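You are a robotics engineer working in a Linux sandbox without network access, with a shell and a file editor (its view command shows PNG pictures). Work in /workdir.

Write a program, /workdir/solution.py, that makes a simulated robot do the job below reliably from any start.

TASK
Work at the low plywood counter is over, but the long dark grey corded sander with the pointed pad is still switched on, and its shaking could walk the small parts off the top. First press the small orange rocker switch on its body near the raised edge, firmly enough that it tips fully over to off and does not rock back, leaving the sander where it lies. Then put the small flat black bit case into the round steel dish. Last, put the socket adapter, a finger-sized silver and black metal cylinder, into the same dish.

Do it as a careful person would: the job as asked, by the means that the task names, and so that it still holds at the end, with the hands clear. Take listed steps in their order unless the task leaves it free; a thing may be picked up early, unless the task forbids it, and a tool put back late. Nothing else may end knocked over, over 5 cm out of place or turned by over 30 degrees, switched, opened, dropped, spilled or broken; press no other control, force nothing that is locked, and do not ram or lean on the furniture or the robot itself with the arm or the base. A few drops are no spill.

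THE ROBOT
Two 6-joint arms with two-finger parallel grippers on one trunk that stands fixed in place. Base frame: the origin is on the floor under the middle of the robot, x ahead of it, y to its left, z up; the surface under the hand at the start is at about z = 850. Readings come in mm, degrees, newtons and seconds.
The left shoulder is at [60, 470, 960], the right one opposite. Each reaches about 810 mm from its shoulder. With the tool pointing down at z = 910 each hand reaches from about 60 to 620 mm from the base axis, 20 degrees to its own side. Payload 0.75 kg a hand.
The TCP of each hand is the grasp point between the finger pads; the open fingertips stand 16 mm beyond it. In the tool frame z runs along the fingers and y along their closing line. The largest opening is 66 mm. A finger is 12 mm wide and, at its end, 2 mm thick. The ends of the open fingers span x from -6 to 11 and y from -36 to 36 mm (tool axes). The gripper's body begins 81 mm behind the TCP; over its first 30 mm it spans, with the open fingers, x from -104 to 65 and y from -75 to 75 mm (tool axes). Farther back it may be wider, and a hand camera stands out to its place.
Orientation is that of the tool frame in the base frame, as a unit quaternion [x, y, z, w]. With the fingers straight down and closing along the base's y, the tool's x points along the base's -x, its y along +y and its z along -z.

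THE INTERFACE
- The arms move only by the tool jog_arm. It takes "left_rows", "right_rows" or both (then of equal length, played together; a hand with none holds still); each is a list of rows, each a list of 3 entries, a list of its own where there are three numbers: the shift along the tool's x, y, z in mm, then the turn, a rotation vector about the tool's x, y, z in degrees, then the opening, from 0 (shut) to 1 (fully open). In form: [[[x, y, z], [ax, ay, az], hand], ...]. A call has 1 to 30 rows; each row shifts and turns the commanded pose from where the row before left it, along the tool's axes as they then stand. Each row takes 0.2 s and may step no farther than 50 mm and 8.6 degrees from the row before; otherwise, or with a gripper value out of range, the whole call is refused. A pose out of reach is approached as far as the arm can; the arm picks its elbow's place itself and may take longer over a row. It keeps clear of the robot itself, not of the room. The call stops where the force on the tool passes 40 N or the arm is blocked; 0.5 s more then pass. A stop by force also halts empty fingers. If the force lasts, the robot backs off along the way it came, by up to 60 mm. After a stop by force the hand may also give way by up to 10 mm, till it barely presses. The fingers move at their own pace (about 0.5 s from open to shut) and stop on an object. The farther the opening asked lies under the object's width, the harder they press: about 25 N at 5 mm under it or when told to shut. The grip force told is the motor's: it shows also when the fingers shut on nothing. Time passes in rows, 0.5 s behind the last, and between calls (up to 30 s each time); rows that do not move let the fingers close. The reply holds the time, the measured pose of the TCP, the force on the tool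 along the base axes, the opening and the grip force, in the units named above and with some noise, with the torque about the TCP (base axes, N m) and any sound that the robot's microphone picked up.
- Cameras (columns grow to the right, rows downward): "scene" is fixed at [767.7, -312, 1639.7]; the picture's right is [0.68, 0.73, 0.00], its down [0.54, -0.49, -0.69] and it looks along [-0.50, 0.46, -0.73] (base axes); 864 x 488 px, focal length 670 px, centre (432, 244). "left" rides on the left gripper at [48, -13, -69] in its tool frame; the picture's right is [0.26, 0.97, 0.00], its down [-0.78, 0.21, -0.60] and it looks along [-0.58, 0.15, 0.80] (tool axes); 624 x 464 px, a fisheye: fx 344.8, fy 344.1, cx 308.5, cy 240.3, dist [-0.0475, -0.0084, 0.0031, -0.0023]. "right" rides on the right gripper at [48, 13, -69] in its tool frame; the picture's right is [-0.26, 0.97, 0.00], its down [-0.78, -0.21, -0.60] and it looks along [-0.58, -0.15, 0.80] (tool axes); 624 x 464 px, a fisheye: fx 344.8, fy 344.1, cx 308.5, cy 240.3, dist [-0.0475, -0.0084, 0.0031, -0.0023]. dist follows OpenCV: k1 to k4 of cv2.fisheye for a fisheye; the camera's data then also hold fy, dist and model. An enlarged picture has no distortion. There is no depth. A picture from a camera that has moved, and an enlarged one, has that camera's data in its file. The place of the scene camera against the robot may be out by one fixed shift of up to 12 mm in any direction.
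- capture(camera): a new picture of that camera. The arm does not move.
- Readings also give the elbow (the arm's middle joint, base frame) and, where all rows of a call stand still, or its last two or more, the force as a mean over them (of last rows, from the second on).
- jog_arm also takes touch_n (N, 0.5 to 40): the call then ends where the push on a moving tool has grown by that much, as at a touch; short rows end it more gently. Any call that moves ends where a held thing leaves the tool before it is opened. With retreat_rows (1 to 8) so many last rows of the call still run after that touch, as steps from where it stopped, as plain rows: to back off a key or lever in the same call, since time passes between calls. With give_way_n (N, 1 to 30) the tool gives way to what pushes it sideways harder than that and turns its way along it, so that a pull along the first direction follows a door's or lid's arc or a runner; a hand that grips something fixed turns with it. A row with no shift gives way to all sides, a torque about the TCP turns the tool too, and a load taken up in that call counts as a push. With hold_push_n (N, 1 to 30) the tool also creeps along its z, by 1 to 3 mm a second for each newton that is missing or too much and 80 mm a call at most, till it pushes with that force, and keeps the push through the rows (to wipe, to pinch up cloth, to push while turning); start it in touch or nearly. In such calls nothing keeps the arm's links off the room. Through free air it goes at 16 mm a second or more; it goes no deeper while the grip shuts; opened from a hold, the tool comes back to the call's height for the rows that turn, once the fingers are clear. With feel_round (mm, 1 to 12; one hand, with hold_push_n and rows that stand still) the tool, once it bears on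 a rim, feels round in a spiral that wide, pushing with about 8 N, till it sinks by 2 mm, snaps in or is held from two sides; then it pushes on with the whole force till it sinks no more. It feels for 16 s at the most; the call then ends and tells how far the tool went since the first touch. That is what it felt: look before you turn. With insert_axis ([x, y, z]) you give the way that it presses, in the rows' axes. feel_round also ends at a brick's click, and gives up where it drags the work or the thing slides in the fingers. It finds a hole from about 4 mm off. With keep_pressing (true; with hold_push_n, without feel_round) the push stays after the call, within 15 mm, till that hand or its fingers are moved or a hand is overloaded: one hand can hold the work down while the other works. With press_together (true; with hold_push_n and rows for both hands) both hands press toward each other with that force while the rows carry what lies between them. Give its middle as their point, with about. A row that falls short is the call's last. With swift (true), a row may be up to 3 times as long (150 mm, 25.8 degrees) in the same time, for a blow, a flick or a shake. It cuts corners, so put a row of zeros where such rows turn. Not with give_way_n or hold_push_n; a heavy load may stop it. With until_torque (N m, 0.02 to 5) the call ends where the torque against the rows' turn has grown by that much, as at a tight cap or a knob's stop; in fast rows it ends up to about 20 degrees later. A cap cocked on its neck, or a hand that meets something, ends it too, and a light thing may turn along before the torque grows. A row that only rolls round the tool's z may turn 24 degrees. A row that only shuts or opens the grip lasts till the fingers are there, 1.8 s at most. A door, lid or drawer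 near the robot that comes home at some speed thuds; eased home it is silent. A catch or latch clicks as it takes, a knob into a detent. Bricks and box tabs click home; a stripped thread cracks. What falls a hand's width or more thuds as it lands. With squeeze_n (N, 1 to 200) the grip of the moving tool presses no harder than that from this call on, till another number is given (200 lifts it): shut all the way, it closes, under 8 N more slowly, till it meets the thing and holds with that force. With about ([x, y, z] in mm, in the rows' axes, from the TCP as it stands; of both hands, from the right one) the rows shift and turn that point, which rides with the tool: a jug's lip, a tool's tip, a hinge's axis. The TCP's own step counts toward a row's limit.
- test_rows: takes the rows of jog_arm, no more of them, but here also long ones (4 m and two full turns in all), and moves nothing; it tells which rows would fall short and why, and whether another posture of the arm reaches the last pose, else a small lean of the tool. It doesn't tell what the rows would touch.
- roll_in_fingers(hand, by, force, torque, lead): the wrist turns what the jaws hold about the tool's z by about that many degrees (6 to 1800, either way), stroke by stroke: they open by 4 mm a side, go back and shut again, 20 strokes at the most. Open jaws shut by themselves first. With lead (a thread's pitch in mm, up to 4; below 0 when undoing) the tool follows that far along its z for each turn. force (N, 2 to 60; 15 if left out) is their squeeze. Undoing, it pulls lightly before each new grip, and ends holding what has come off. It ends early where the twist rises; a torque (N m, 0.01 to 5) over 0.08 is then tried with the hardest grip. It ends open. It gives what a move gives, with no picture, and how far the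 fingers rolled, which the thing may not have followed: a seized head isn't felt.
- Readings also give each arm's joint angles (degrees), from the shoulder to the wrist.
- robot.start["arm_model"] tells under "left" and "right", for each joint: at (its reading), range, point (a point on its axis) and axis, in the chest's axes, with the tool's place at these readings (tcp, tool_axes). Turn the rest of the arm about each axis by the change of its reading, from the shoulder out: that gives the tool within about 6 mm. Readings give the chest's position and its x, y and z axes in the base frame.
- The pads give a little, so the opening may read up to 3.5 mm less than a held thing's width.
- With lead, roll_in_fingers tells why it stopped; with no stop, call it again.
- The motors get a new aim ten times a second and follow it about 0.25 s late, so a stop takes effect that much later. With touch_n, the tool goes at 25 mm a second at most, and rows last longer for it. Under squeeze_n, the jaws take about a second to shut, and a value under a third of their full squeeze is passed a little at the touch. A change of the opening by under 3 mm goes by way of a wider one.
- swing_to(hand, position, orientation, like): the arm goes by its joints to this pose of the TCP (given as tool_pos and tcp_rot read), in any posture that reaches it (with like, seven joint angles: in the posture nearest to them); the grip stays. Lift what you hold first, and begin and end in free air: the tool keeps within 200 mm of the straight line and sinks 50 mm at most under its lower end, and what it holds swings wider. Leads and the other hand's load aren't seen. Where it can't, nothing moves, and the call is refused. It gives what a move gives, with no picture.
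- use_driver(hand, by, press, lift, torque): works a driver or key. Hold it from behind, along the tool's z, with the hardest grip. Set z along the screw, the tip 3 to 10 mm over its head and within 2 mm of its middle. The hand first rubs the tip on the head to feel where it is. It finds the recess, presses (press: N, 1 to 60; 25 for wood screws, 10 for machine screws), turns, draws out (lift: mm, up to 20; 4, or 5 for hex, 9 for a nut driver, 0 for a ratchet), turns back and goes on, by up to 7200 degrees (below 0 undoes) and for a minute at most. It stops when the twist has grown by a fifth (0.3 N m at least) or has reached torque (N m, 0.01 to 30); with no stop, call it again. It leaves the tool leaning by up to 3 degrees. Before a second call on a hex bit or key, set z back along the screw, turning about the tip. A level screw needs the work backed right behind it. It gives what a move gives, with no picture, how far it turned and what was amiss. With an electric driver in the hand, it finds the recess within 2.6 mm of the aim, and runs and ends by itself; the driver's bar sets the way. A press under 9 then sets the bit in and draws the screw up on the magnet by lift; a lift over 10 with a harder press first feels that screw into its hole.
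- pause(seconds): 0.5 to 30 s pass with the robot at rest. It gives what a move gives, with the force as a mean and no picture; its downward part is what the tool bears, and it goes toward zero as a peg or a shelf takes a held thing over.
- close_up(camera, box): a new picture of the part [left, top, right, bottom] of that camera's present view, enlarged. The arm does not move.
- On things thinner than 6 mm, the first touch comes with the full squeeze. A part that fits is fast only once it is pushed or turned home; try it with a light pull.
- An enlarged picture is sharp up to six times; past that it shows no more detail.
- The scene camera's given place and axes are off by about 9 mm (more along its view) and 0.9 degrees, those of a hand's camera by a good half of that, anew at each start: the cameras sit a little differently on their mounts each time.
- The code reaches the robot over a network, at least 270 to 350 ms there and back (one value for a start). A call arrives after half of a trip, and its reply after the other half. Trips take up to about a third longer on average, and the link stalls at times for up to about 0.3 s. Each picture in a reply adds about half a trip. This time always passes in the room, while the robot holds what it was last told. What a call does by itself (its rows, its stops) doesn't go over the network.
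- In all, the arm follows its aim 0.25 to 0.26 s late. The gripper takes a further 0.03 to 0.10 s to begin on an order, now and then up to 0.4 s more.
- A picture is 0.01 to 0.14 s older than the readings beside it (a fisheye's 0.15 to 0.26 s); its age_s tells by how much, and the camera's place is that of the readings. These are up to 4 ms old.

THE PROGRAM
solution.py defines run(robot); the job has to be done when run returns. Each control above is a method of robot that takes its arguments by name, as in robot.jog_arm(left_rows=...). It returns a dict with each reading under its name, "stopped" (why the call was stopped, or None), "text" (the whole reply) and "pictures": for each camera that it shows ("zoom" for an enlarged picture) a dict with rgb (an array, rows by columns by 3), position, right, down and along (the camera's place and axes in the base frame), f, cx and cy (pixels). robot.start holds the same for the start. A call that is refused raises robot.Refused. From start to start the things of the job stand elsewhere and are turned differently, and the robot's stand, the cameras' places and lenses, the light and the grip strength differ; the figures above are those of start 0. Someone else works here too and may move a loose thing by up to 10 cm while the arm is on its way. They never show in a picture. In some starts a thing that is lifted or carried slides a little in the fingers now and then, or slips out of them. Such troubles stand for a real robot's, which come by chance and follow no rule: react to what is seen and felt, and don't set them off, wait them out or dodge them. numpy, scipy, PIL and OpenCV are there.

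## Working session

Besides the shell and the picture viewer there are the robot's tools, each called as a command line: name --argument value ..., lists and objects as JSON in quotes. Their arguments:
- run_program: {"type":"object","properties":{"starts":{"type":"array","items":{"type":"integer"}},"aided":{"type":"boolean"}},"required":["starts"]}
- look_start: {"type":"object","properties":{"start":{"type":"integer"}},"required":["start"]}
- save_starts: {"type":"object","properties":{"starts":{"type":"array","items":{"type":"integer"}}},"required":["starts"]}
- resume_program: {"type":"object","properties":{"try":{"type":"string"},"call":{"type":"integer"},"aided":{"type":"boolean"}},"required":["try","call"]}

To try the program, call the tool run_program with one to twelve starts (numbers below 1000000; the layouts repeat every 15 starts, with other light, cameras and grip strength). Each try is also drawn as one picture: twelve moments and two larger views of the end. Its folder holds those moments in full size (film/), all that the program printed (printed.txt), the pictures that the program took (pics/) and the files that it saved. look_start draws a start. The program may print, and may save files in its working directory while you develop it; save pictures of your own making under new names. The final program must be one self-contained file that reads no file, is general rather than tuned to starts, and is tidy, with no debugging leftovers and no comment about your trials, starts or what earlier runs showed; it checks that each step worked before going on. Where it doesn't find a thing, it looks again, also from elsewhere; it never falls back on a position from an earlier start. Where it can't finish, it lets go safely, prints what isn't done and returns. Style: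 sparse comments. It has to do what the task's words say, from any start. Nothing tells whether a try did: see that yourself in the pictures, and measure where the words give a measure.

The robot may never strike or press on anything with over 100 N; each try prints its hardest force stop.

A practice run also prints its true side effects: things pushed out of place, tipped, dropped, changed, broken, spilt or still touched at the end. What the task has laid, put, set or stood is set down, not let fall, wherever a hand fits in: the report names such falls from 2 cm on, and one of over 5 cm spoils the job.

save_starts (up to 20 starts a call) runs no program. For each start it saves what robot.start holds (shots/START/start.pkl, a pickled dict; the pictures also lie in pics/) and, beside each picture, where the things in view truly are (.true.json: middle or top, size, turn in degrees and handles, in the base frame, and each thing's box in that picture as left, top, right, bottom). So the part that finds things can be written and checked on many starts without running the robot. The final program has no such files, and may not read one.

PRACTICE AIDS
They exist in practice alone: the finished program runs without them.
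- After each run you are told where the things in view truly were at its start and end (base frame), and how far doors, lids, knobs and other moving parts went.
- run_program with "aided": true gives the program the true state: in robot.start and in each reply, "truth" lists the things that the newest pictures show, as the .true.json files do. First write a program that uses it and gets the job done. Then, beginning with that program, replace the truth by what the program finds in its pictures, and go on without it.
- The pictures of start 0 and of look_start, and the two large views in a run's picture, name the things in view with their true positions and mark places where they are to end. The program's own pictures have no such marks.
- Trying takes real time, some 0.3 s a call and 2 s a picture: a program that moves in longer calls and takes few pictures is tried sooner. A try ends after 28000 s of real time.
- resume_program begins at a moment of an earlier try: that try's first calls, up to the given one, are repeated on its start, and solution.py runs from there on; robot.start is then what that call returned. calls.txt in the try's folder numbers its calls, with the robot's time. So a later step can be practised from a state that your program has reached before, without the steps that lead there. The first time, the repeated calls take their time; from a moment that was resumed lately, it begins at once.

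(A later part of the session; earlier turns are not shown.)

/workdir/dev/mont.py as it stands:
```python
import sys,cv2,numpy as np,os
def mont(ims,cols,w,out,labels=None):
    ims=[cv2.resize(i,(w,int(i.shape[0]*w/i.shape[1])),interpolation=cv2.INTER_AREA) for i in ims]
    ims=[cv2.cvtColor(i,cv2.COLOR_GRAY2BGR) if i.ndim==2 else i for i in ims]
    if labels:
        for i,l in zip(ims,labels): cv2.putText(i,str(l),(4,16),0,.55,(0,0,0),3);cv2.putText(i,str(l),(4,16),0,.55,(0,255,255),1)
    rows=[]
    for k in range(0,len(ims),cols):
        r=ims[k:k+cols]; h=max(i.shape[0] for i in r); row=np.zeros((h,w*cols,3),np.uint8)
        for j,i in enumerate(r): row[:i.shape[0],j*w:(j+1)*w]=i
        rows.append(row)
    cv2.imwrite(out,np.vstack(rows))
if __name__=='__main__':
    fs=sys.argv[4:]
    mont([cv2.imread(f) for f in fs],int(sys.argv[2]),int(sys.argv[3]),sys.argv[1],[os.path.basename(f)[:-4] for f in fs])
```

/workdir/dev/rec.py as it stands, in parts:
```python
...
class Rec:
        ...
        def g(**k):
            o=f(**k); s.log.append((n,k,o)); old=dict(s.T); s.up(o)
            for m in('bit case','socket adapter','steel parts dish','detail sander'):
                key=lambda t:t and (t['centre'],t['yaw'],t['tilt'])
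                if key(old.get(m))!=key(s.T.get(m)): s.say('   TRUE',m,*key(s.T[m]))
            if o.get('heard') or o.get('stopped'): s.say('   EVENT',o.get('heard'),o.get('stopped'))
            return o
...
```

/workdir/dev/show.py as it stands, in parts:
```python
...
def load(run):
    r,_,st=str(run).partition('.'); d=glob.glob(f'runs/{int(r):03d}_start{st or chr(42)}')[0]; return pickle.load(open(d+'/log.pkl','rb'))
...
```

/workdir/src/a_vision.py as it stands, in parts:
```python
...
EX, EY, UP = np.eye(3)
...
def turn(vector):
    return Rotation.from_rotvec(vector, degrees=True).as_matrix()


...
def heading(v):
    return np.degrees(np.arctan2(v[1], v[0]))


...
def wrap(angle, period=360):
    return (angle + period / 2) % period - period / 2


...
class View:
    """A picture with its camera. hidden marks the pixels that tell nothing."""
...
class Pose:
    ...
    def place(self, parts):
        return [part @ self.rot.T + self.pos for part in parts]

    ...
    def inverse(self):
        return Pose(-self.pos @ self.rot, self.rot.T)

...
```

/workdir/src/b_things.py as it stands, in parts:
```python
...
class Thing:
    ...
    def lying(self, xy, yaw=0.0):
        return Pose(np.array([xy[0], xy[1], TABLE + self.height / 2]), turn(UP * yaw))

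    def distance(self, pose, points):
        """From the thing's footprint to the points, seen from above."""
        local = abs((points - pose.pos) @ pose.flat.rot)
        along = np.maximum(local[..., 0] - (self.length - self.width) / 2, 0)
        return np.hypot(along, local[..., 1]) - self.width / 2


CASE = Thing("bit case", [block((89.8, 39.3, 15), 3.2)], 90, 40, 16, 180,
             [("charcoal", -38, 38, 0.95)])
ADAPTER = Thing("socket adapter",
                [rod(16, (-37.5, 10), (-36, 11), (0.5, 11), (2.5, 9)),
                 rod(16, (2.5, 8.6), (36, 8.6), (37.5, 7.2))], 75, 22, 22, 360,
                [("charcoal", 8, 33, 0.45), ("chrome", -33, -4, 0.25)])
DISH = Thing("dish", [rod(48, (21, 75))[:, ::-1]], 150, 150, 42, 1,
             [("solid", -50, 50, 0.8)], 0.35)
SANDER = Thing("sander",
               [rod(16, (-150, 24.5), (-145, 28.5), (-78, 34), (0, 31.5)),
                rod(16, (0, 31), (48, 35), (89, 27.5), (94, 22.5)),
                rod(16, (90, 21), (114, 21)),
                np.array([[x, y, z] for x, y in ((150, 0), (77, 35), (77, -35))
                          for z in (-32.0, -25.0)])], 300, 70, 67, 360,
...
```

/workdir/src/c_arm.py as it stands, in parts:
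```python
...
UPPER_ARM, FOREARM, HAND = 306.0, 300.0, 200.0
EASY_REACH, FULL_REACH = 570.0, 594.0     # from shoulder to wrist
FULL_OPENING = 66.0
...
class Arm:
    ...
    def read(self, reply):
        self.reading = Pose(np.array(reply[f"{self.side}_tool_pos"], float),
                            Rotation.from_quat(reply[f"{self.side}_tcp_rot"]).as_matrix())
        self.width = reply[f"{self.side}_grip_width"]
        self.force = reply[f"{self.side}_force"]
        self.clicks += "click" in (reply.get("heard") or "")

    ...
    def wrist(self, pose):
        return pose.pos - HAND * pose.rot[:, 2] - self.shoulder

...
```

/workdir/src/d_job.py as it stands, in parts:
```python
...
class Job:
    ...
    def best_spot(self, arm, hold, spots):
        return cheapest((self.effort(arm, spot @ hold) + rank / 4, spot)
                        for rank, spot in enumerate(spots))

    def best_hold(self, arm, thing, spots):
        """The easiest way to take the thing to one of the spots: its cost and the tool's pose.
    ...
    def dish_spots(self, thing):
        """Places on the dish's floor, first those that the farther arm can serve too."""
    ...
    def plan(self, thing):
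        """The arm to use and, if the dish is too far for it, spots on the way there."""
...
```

```bash
cd /workdir && f() { sed 's/lead \[[^]]*\]//; s/  */ /g' | cut -c1-135; }; grep -v mount runs/011_start1/trace.txt | awk '/# held/{n++} n>=1' | head -42 | f; echo; grep -v mount runs/011_start5/trace.txt | grep -B6 -A12 "TRUE steel" | head -40| f; echo; grep -B7 -A3 "left the tool" runs/011_start3/trace.txt | f | head -14
```

```text
42 # held [ 2.8 -0.2 13.5] [ 2.8 -0.2 13.4] [ 3.3 0.2 13.2] 0.85 0.77 [ 1.7 0.8 -0. ]
43 TRUE bit case [438.0, -106.0, 920.0] 165.0 0
43 r tip [ 438.5 -114.5 911.6] e [ 0. -0.5 1. ] F [ 1. 1. -10.] w 39.3 
44 TRUE bit case [265.0, 144.0, 910.0] -115.0 2
45 TRUE bit case [255.0, 161.0, 909.0] -110.0 2
45 r tip [258.7 157.6 911.6] e [ 0.8 -1.6 -0.9] F [-10. -30. -5.] w 39.3 
46 # sight dish [281.7 146.7 876.7] 2.66 0.77 0.46 [-0.2 0.8 0. ]
47 TRUE bit case [254.0, 161.0, 914.0] -110.0 2
47 r tip [259.8 155.9 917.1] e [ 0. 0.7 -0.9] F [ -6. -16. -2.] w 39.3 
48 TRUE bit case [261.0, 156.0, 910.0] -111.0 2
48 EVENT None stopped in row 2 (right hand): the force on the tool passed its limit at 40 N (the readings are from after the stop); the
48 r tip [268.4 151.8 917.1] e [-1.8 -0.6 -4.7] F [-10. -31. -6.] w 39.3 ['stops so far: 1, the hardest at 40 N', 'stopped in row 2 (ri
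48 # SETBACK the right arm was stopped: stopped in row 2 (right hand): the force on the tool passed its limit at 40 N (the readings are
49 TRUE bit case [430.0, -96.0, 906.0] 168.0 2
49 TRUE steel parts dish [367.0, 67.0, 871.0] 147.0 0
50 TRUE bit case [435.0, -104.0, 906.0] 165.0 1
50 r tip [ 438.4 -114. 908. ] e [-2.8 1.3 -8.3] F [14. 18. -3.] w 39.3 ['stops so far: 1, the hardest at 40 N']
51 TRUE bit case [438.0, -105.0, 916.0] 165.0 0
51 r tip [ 438.4 -114. 908. ] e [0.6 0.1 1.2] F [ 1. 2. -9.] w 39.3 ['stops so far: 1, the hardest at 40 N']
52 TRUE bit case [439.0, -105.0, 913.0] 165.0 0
52 r tip [ 439. -113.8 902.3] e [ 1. -0.9 3.3] F [1. 2. 5.] w 39.3 ['stops so far: 1, the hardest at 40 N']
53 TRUE bit case [437.0, -104.0, 906.0] 165.0 1
53 r tip [ 439. -113.8 899.1] e [-1.1 0.5 0.6] F [1. 2. 6.] w 39.3 ['stops so far: 1, the hardest at 40 N']
54 TRUE bit case [438.0, -105.0, 900.0] 165.0 0
54 r tip [ 439. -113.8 893.2] e [0.3 0. 0.2] F [1. 2. 5.] w 39.3 ['stops so far: 1, the hardest at 40 N']
55 TRUE bit case [438.0, -105.0, 893.0] 165.0 0
55 r tip [ 439. -113.8 886.7] e [ 0.1 -0.5 -0.4] F [1. 2. 5.] w 39.3 ['stops so far: 1, the hardest at 40 N']
56 TRUE bit case [438.0, -104.0, 886.0] 165.0 0
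56 r tip [ 439. -113.8 879.8] e [-0.1 0.7 -0.6] F [2. 2. 5.] w 39.3 ['stops so far: 1, the hardest at 40 N']
57 TRUE bit case [438.0, -105.0, 880.0] 165.0 0
57 r tip [ 439. -113.8 872.7] e [ 0. -0.3 1.1] F [1. 2. 5.] w 39.3 ['stops so far: 1, the hardest at 40 N']
58 TRUE bit case [438.0, -105.0, 873.0] 165.0 1
58 r tip [ 439. -113.8 867.1] e [-0.2 -0.7 -0.7] F [-1. -1. 4.] w 39.3 ['stops so far: 1, the hardest at 40 N']
59 TRUE bit case [438.0, -103.0, 867.0] 165.0 1
59 r tip [ 439. -113.8 859.9] e [0.2 1.2 0.4] F [1. 0. 6.] w 39.3 ['stops so far: 1, the hardest at 40 N']
60 TRUE bit case [438.0, -104.0, 860.0] 165.0 1
60 r tip [ 439. -113.8 853.7] e [0.2 0.4 0.2] F [1. 2. 5.] w 39.3 ['stops so far: 1, the hardest at 40 N']
61 TRUE bit case [439.0, -103.0, 858.0] 166.0 1
61 r tip [ 439. -113.8 847.3] e [1.2 0.5 4.4] F [ 3. 5. 13.] w 39.3 ['stops so far: 1, the hardest at 40 N']
62 TRUE bit case [439.0, -103.0, 858.0] 166.0 0
63 r tip [ 440.2 -113.5 959. ] e [ 0.5 -0.3 -6.5] F [ 1. 1. -9.] w 48.3 ['stops so far: 1, the hardest at 40 N']
63 # costs 40.47 right

25 r tip [ 245.9 12.4 1001. ] e [-0.6 1.3 -0.8] F [ 3. 8. -1.] w 66.0 
26 # sight dish [282.1 33.1 867.9] -2.87 0.76 0.94 [ 2.2 1.1 -0. ]
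26 # tilt right [ 1.8 -1.7 0. ] [279.3 38.9 868. ]
27 r tip [393.8 -70.1 984.9] e [1.1 1.8 1.6] F [-3. -3. 2.] w 66.0 
28 # sight bit case [444.5 -72.9 850.4] 25.09 1.0 1.0 [-1.6 2.3 0. ]
28 # hold right 5.0 90.0
29 TRUE steel parts dish [334.0, -5.0, 871.0] -56.0 0
29 r tip [427. -81.1 898.9] e [-1.2 -2. 0.8] F [2. 3. 6.] w 66.0 
30 # sight bit case [442.7 -72.2 853.7] 25.33 0.91 1.0 [-1.6 1.6 0. ]
30 # tilt right [ 2.1 -1.5 -0. ] [442.3 -72.2 853.6]
31 r tip [440.6 -72.9 874.5] e [-0.3 -0.1 -0.6] F [-16. -16. -1.] w 66.0 
32 # sight bit case [443. -71.7 855.2] 24.99 0.8 1.0 [-0.7 0.8 0. ]
34 r tip [443. -71.7 869.5] e [ 0.1 -0.6 1.6] F [-8. -8. 2.] w 66.0 
35 r tip [443. -71.7 864.3] e [ 0.8 -0.3 -0.4] F [2. 1. 5.] w 66.0 
36 r tip [443. -71.7 857.2] e [-0.9 -0.6 -1.1] F [3. 2. 6.] w 66.0 
37 r tip [443. -71.7 850.5] e [ 0.1 -0.2 1.4] F [3. 3. 6.] w 66.0 
38 r tip [443. -71.7 850.5] e [ 0.6 -0.4 -0.2] F [12. 10. 12.] w 65.5 
39 TRUE bit case [439.0, -67.0, 858.0] 24.0 0
40 TRUE bit case [438.0, -69.0, 865.0] 24.0 1

37 r tip [ 432.6 -181.6 863.4] e [ 0.1 0.2 -0.6] F [3. 2. 7.] w 66.0 
38 r tip [ 432.6 -181.6 856.7] e [-0.3 -0.3 1. ] F [2. 2. 7.] w 66.0 
39 TRUE bit case [433.0, -184.0, 858.0] -140.0 0
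40 TRUE bit case [431.0, -185.0, 869.0] -140.0 1
40 r tip [ 432.7 -182.1 871.4] e [-1.5 -0.8 -2.5] F [ -1. -1. -11.] w 39.3 
41 # held [ 2.2 -0.3 12.8] [ 1.3 -0.5 14.4] [ 2.3 0.1 14. ] 0.86 0.77 [ 0.9 0.5 -0. ]
42 TRUE bit case [434.0, -187.0, 858.0] -135.0 0
42 EVENT None stopped in row 3 (right hand): the held thing left the tool; the commanded pose is now the measured one
42 r tip [ 431.1 -183. 912.7] e [0. 0.4 1.7] F [ 0. -1. -1.] w 0.0 ['stopped in row 3 (right hand): the held thing left the tool; the c
42 # SETBACK the right arm was stopped: stopped in row 3 (right hand): the held thing left the tool; the commanded pose is now the meas
44 r tip [ 431. -182.5 958.9] e [-1.6 -0.4 -0.8] F [ -0. 2. -10.] w 8.1 
44 # costs 36.46 right
45 r tip [294.2 65.3 986.1] e [ 4.2 -1.5 -1.4] F [-11. -25. -9.] w 66.0 
```

```bash
cd /workdir && cat > dev/reach.py <<'E'
import sys; sys.path.insert(0,'dev')
from show import *
D=[];Z=[]
for d in sorted(glob.glob('runs/0[01][019]*')):
    if int(d[5:8])<9: continue
    log,notes=pickle.load(open(d+'/log.pkl','rb'))
    class R: start=log[0][2]
    for side in('left','right'):
        a=Arm(R,side); z0=None
        for n,k,o in log[1:]:
            if n=='jog_arm' and side+'_rows' in k:
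                a.read(o); w=norm(a.wrist(a.reading))
                if a.force[2]<10: D.append((w,norm(a.force)))
                T={t['name']:t for t in o.get('truth') or []}
                t=T.get('bit case' if a.width>30 else 'socket adapter')
                if t and k[side+'_rows'][-1][2]==0 and a.width>10:
                    rel=(np.array(t['centre'])-a.reading.pos)@a.reading.rot; r=norm((a.reading.pos-a.shoulder)[:2])
                    if z0 is None: z0=rel,r,w; seq=[]; Z.append((d[5:],side[0],t['name'][:4],seq))
                    seq.append((round(r),round(w),((rel-z0[0])@a.reading.rot.T).round()))
                elif t: z0=None
D=np.array(D)
for lo,hi in zip((200,400,480,520,540,550,560,570,575,580,585),(400,480,520,540,550,560,570,575,580,585,600)):
    m=(D[:,0]>=lo)&(D[:,0]<hi)
    if m.any(): print(lo,hi,m.sum(),np.percentile(D[m,1],[50,90,100]))
for z in Z: print(*z[:3],z[3][0][:2],'->',z[3][-1][:2],'dz',*[int(s[2][2]) for s in z[3]][:18],'dxy',z[3][-1][2][:2])
E
python3 dev/reach.py
```

```text
200 400 175 [10.9 14.  16.8]
400 480 116 [ 8.4 17.1 21.2]
480 520 130 [ 9.5 21.3 25.2]
520 540 91 [ 9.6 22.2 26.9]
540 550 78 [11.5 25.1 29.5]
550 560 66 [12.9 26.2 29.4]
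560 570 81 [11.2 28.9 35. ]
570 575 41 [24.9 29.5 34.1]
575 580 52 [21.4 30.2 32.6]
580 585 33 [24.9 32.1 38.8]
585 600 22 [28.6 34.2 39.4]
009_start7 l bit  (530, 541) -> (394, 413) dz 0 0 0 -1 0 -1 -1 -1 0 -1 -1 0 dxy [0. 1.]
009_start7 l sock (550, 564) -> (437, 453) dz 0 0 -1 0 -1 -1 -1 0 -1 -1 -1 -1 dxy [ 1. -3.]
009_start7 r bit  (529, 531) -> (571, 570) dz 0 0 0 -1 -1 -1 -1 dxy [1. 6.]
010_start11 r bit  (464, 480) -> (551, 568) dz 0 0 -1 -1 -1 -1 -1 -2 -1 -1 dxy [3. 2.]
010_start11 r sock (369, 385) -> (505, 519) dz 0 -1 0 -2 -3 -3 -3 -3 -2 -2 -2 -2 dxy [4. 2.]
010_start13 l bit  (522, 542) -> (368, 396) dz 0 0 0 0 0 0 0 -1 -1 0 dxy [ 0. -3.]
010_start13 l sock (517, 529) -> (400, 422) dz 0 0 0 0 1 0 1 0 -3 -3 -3 dxy [ 2. -4.]
010_start13 r bit  (452, 368) -> (451, 371) dz 0 0 dxy [-0.  1.]
010_start13 r bit  (455, 471) -> (525, 539) dz 0 0 1 -1 -1 -1 -1 -1 -1 dxy [1. 1.]
010_start13 r sock (395, 410) -> (532, 541) dz 0 1 0 1 0 0 dxy [0. 1.]
010_start2 l bit  (635, 582) -> (392, 371) dz 0 0 0 0 1 2 2 2 2 2 2 2 2 2 2 2 2 2 dxy [-2.  3.]
010_start2 l sock (597, 578) -> (433, 433) dz 0 1 1 1 3 2 2 2 2 3 2 3 2 dxy [-2.  1.]
010_start8 r bit  (622, 574) -> (590, 524) dz 0 0 -1 -1 -2 -2 -1 -2 -1 -2 -2 -1 -2 -2 -2 dxy [ 5. -2.]
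010_start8 r sock (371, 368) -> (580, 566) dz 0 0 0 -1 -1 -1 -2 -1 -1 -2 dxy [ -2. -10.]
011_start0 l bit  (609, 558) -> (420, 405) dz 0 0 0 0 2 2 2 2 2 2 2 2 2 2 2 2 dxy [-0. -1.]
011_start0 l sock (582, 562) -> (459, 465) dz 0 0 0 -1 -1 -1 0 0 0 0 0 0 -1 dxy [ 1. -1.]
011_start1 l sock (572, 564) -> (532, 539) dz 0 0 1 0 0 1 0 0 0 1 0 0 0 0 dxy [ 1. -1.]
011_start1 r bit  (518, 490) -> (520, 489) dz 0 0 1 -8 -8 -9 -9 -1 0 0 1 0 0 0 0 0 0 0 dxy [-0.  0.]
011_start1 r bit  (522, 499) -> (618, 562) dz 0 0 1 -6 -7 -6 -7 -7 -6 -7 -7 -6 -6 dxy [4. 2.]
011_start3 r bit  (467, 386) -> (466, 390) dz 0 0 dxy [-0. -0.]
011_start3 r bit  (468, 388) -> (660, 577) dz 0 0 0 2 2 2 2 2 2 2 2 2 2 2 2 2 3 3 dxy [ 4. -4.]
011_start3 r sock (337, 280) -> (653, 577) dz 0 0 0 -1 -2 -1 -1 -2 -2 -1 -2 -1 -1 -1 -2 -2 -1 -1 dxy [-6. -5.]
011_start4 r bit  (611, 531) -> (633, 551) dz 0 0 0 0 0 -1 0 0 -1 0 -1 0 -1 -1 -1 0 dxy [ 1. -1.]
011_start4 r sock (414, 378) -> (641, 559) dz 0 1 0 -1 -2 -1 -1 -2 -1 -2 -2 -2 -1 -1 dxy [ 3. -3.]
011_start5 r bit  (555, 554) -> (550, 562) dz 0 0 0 0 0 0 0 -8 -8 -8 -8 -7 -7 -8 -8 dxy [1. 8.]
011_start5 r sock (244, 272) -> (520, 538) dz 0 0 0 -1 -1 -1 -1 -1 0 -1 -1 -1 -1 dxy [3. 4.]
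011_start6 l bit  (584, 573) -> (266, 300) dz 0 0 0 0 -2 -3 -2 -3 -2 -3 -6 -6 -6 -6 -6 -6 -6 -6 dxy [10.  1.]
011_start6 l sock (405, 435) -> (310, 350) dz 0 0 0 1 0 0 0 0 1 1 1 1 1 dxy [10. -9.]
```

```bash
cd /workdir && cat > dev/plan.py <<'E'
import sys; sys.path.insert(0,'dev')
from show import *
import json
N={'detail sander':SANDER,'steel parts dish':DISH,'bit case':CASE,'socket adapter':ADAPTER}
def truth(s):
    T={}
    for k in range(s%15,60,15):
      for f in glob.glob(f'shots/{k}/pics/*.true.json'):
        d=json.load(open(f)); L=d if isinstance(d,list) else d.get('things') or []
        T.update({t['name']:t for t in L if 'size' in t and 'centre' in t})
    return T
def job(s):
    class R: start=pickle.load(open(f'shots/{s}/start.pkl','rb'))
    j=Job(R); j.take_turn=lambda a:a; v=View(R.start['pictures']['scene']); v.solid=0*v.solid; j.scene=lambda:v
    T=truth(s); j.places={th:th.lying(T[n]['centre'],T[n]['yaw']) for n,th in N.items()}; return j
def sim(j):
    out=''
    for th in (CASE,ADAPTER):
        for k in range(4):
            a,relay=j.plan(th); spots=relay or j.dish_spots(th); c,g=j.best_hold(a,th,spots)
            if g is None: return out+f' FAIL {th.name} {j.places[th].pos[:2]} {j.places[th].yaw:.0f} dish {j.places[DISH].pos[:2]}'
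            h=j.places[th].inverse@g; ask=wrap(heading(h.rot[:,1])-90,180); h=Pose(np.zeros(3),turn(-UP*ask))@h; sp=j.best_spot(a,h,spots)[1]
            out+=f" {a.side[0]}{'R' if relay else 'D'} c{c:.0f} p{np.degrees(np.arccos(-g.rot[2,2])):.0f} a{ask:.0f} w{norm(a.wrist(g)):.0f}/{norm(a.wrist(sp@h)):.0f};"
            if relay: j.places[th]=sp
            else: j.stowed[th]=sp+-j.places[DISH].pos; del j.places[th]; break
        else: return out+' LOOP'
        out+=' ||'
    return out
if __name__=='__main__':
    for s in range(15): print(s,sim(job(s)))
    if len(sys.argv)>1:
        rng=np.random.default_rng(0); bad=0;n=0
        for s in range(15):
            j=job(s); P=dict(j.places)
            for k in range(int(sys.argv[1])):
                th=(CASE,ADAPTER,DISH)[k%3]; j.places=dict(P); j.stowed={}
                p=th.lying(P[th].pos+turn(UP*rng.uniform(0,360))@EX*rng.uniform(50,100),P[th].yaw+rng.uniform(-15,15))
                ends=p.place([np.outer([-1,0,1],EX*(th.length-th.width)/2)])[0]
                if min(o.distance(q,ends).min() for o,q in P.items() if o is not th)<th.width/2+10 or ends[:,0].min()-th.width/2<185: continue
                j.places[th]=p; n+=1
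                try: r=sim(j)
                except Setback as e: r='FAIL '+str(e)
                if 'FAIL' in r or 'LOOP' in r: bad+=1; print(s,th.name,r[-110:])
        print(bad,n)
E
sed -i 's/EASY_REACH, FULL_REACH = 570.0, 594.0/EASY_REACH, FULL_REACH = 552.0, 588.0/' src/c_arm.py; time python3 dev/plan.py 15
```

```text
0  lD c29 p25 a0 w556/406; || lD c15 p15 a0 w543/458; ||
1  rD c48 p25 a0 w495/578; || lD c12 p10 a0 w551/407; ||
2  lD c50 p25 a0 w580/382; || lD c22 p20 a0 w551/428; ||
3  rR c0 p0 a0 w486/513; lD c0 p0 a0 w475/444; || rD c43 p25 a0 w278/574; ||
4  rD c29 p25 a0 w534/555; || rD c34 p25 a0 w378/564; ||
5  rD c9 p5 a0 w550/550; || rD c16 p15 a0 w219/549; ||
6  lD c15 p15 a0 w543/282; || lD c0 p0 a0 w423/332; ||
7  rR c15 p15 a0 w546/462; lD c0 p0 a0 w475/412; || lD c9 p0 a0 w564/456; ||
8  rD c36 p25 a0 w567/505; || rD c14 p10 a0 w370/554; ||
9  rD c25 p25 a0 w480/539; || rD c26 p25 a0 w300/548; ||
10  rD c199 p40 a-28 w577/568; || lD c21 p15 a0 w559/397; ||
11  rD c1 p0 a0 w477/542; || rD c18 p10 a0 w381/562; ||
12  rD c25 p25 a0 w380/547; || rD c25 p25 a0 w290/541; ||
13  rR c0 p0 a0 w474/513; lD c0 p0 a0 w475/391; || rR c0 p0 a0 w412/521; lD c0 p0 a0 w468/422; ||
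14  rD c44 p25 a0 w437/573; || rD c35 p25 a0 w461/566; ||
2 bit case  FAIL bit case [634.3  14.7] 165 dish [337. 171.]
2 bit case  FAIL bit case [630.2  95.1] 167 dish [337. 171.]
2 188<string>:875: RuntimeWarning: overflow encountered in multiply
/workdir/dev/plan.py:23: RuntimeWarning: invalid value encountered in arccos
  out+=f" {a.side[0]}{'R' if relay else 'D'} c{c:.0f} p{np.degrees(np.arccos(-g.rot[2,2])):.0f} a{ask:.0f} w{norm(a.wrist(g)):.0f}/{norm(a.wrist(sp@h)):.0f};"

real	0m39.566s
user	0m39.523s
sys	0m0.160s
```

```bash
cd /workdir && f() { sed 's/lead \[[^]]*\]//; s/  */ /g' | cut -c1-135; }; grep -v mount runs/011_start5/trace.txt | awk '/# held/{n++} n>=1' | head -34 | f; echo; grep -v mount runs/011_start6/trace.txt | awk '/# held/{n++} n==2' | head -28 | f; python3 dev/show.py 11.5,11.6 "sight bit" "sight dish" held inside
```

```text
42 # held [ 3.9 -0.4 8.3] [ 2.1 -1.1 11.3] [ 3.7 0.6 11.1] 0.7 0.79 [ 0.9 -0.7 0. ]
43 TRUE bit case [439.0, -68.0, 914.0] 24.0 0
43 r tip [442.7 -70.4 906.1] e [-0.8 -0.2 0.2] F [-0. -0. -9.] w 39.1 
44 TRUE bit case [262.0, 48.0, 917.0] 67.0 1
44 r tip [265. 43.8 906.1] e [1. 0.2 2.4] F [-10. -24. -5.] w 39.1 
45 # sight dish [336.8 0.7 869. ] -2.31 0.44 0.18 [ 2.5 -0.3 0. ]
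46 # spot dish [322.4 10.3 871. ] -0.79 0.8
47 TRUE bit case [303.0, 20.0, 914.0] 61.0 1
47 r tip [308.7 16.6 909.2] e [-2. -0.4 -2.9] F [12. 26. 1.] w 39.1 
48 TRUE bit case [306.0, 20.0, 919.0] 61.0 1
48 r tip [308.7 16.6 909.2] e [ 0.3 -0.2 2.1] F [-3. -5. -7.] w 39.1 
49 TRUE bit case [306.0, 20.0, 920.0] 61.0 0
49 # sight dish [337.9 -9. 868.5] 1.2 0.96 0.37 [ 0. -0.4 0. ]
50 TRUE bit case [349.0, 0.0, 908.0] 120.0 0
50 r tip [349.7 -3.5 906.7] e [1.4 0.1 0.9] F [-14. -20. -6.] w 39.1 
51 # sight dish [335.4 -8.4 869.4] 1.86 1.0 0.36 [ 1.2 -0. 0. ]
52 TRUE bit case [347.0, 1.0, 903.0] 120.0 1
52 r tip [347.2 -2.9 900.8] e [1.9 0.2 1.5] F [5. 8. 2.] w 39.1 
53 TRUE bit case [344.0, 1.0, 894.0] 120.0 1
53 r tip [347.2 -2.9 895.3] e [-0.7 0.1 -1.6] F [ 8. 12. 1.] w 39.1 
54 TRUE bit case [343.0, 0.0, 885.0] 120.0 0
54 r tip [347.2 -2.9 887. ] e [-1.4 -0.3 -2.7] F [-10. -16. -2.] w 39.1 
55 TRUE bit case [345.0, 0.0, 880.0] 120.0 0
55 r tip [347.2 -2.9 878.1] e [ 0.5 -0.5 1. ] F [2. 4. 3.] w 39.1 
56 TRUE bit case [346.0, 1.0, 876.0] 120.0 1
56 r tip [347.2 -2.9 872.7] e [0.9 0. 1.9] F [4. 4. 5.] w 39.1 
57 TRUE bit case [345.0, 1.0, 872.0] 120.0 0
57 r tip [347.2 -2.9 869.4] e [0.1 0.5 2.2] F [-4. -6. 4.] w 39.1 
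58 TRUE bit case [345.0, 2.0, 872.0] 120.0 0
58 r tip [347.2 -2.9 865.5] e [0.2 0.9 5.7] F [ 9. 12. 16.] w 39.1 
58 # borne [0.2 0.9 5.7]
60 r tip [347.2 -1.9 958.7] e [ 0.1 -0.3 -7.9] F [-14. -22. -7.] w 48.2 
61 r tip [309.8 -51.4 999.4] e [-0.7 -0.4 0.7] F [10. 14. 0.] w 66.0 
62 # sight dish [336.6 -9.4 868.4] 0.97 0.87 0.89 [-0.2 -0.1 0. ]

75 # held [-2.7 -0. 7.1] [-5. 0.4 10.2] [-3.7 0.6 10.2] 0.7 0.78 [ 0.4 3.9 -0. ]
76 TRUE socket adapter [269.0, 114.0, 921.0] -15.0 3
76 l tip [265.7 124.7 911.7] e [0. 0.2 0.4] F [ 0. 0. -10.] w 19.9 
77 TRUE socket adapter [328.0, 323.0, 926.0] -112.0 2
77 l tip [332.6 334.3 911.7] e [-2.3 -1.9 2.5] F [12. -6. 0.] w 19.2 
78 TRUE socket adapter [332.0, 326.0, 920.0] -113.0 3
78 l tip [332.6 334.3 911.7] e [ 0.9 0.6 -2.6] F [-11. 5. -2.] w 19.2 
79 # sight dish [302.2 327. 870.3] -0.87 0.71 0.45 [ 1.5 1.5 -0. ]
80 TRUE socket adapter [333.0, 317.0, 921.0] -113.0 2
80 l tip [334. 325.8 910.5] e [ 0.7 0.8 -0.4] F [-11. 7. -4.] w 19.2 
81 TRUE socket adapter [333.0, 316.0, 921.0] -113.0 3
81 # sight dish [301.4 327.3 870.2] -2.42 0.66 0.4 [ 1.4 1.3 -0. ]
82 TRUE socket adapter [330.0, 315.0, 915.0] -112.0 2
82 l tip [333.1 326. 903.4] e [-1. -1.7 1.1] F [ 2. -2. 6.] w 19.2 
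83 TRUE socket adapter [330.0, 316.0, 908.0] -113.0 2
83 l tip [333.1 326. 897.6] e [-1. 0.1 -0.4] F [ 2. -3. 6.] w 19.2 
84 TRUE socket adapter [331.0, 317.0, 902.0] -113.0 2
84 l tip [333.1 326. 890.4] e [ 0.2 0.6 -0. ] F [ 2. -2. 5.] w 19.2 
85 TRUE socket adapter [331.0, 316.0, 895.0] -113.0 2
85 l tip [333.1 326. 883.6] e [ 0.2 -0.3 0.2] F [ 2. -2. 5.] w 19.2 
86 TRUE socket adapter [332.0, 316.0, 888.0] -113.0 2
86 l tip [333.1 326. 876.9] e [ 0.5 -0.2 -0.6] F [ 3. -1. 6.] w 19.2 
87 TRUE socket adapter [331.0, 316.0, 881.0] -113.0 3
87 l tip [333.1 326. 869.7] e [-0.3 0.2 -0.4] F [ 3. -1. 6.] w 19.2 
88 TRUE socket adapter [331.0, 316.0, 877.0] -113.0 2
88 l tip [333.1 326. 862.9] e [ 0.7 -0.4 3. ] F [ 0. -1. 12.] w 19.2 
88 # borne [ 0.7 -0.4 -2.5]
89 TRUE bit case [290.0, 332.0, 872.0] 68.0 0
34
```

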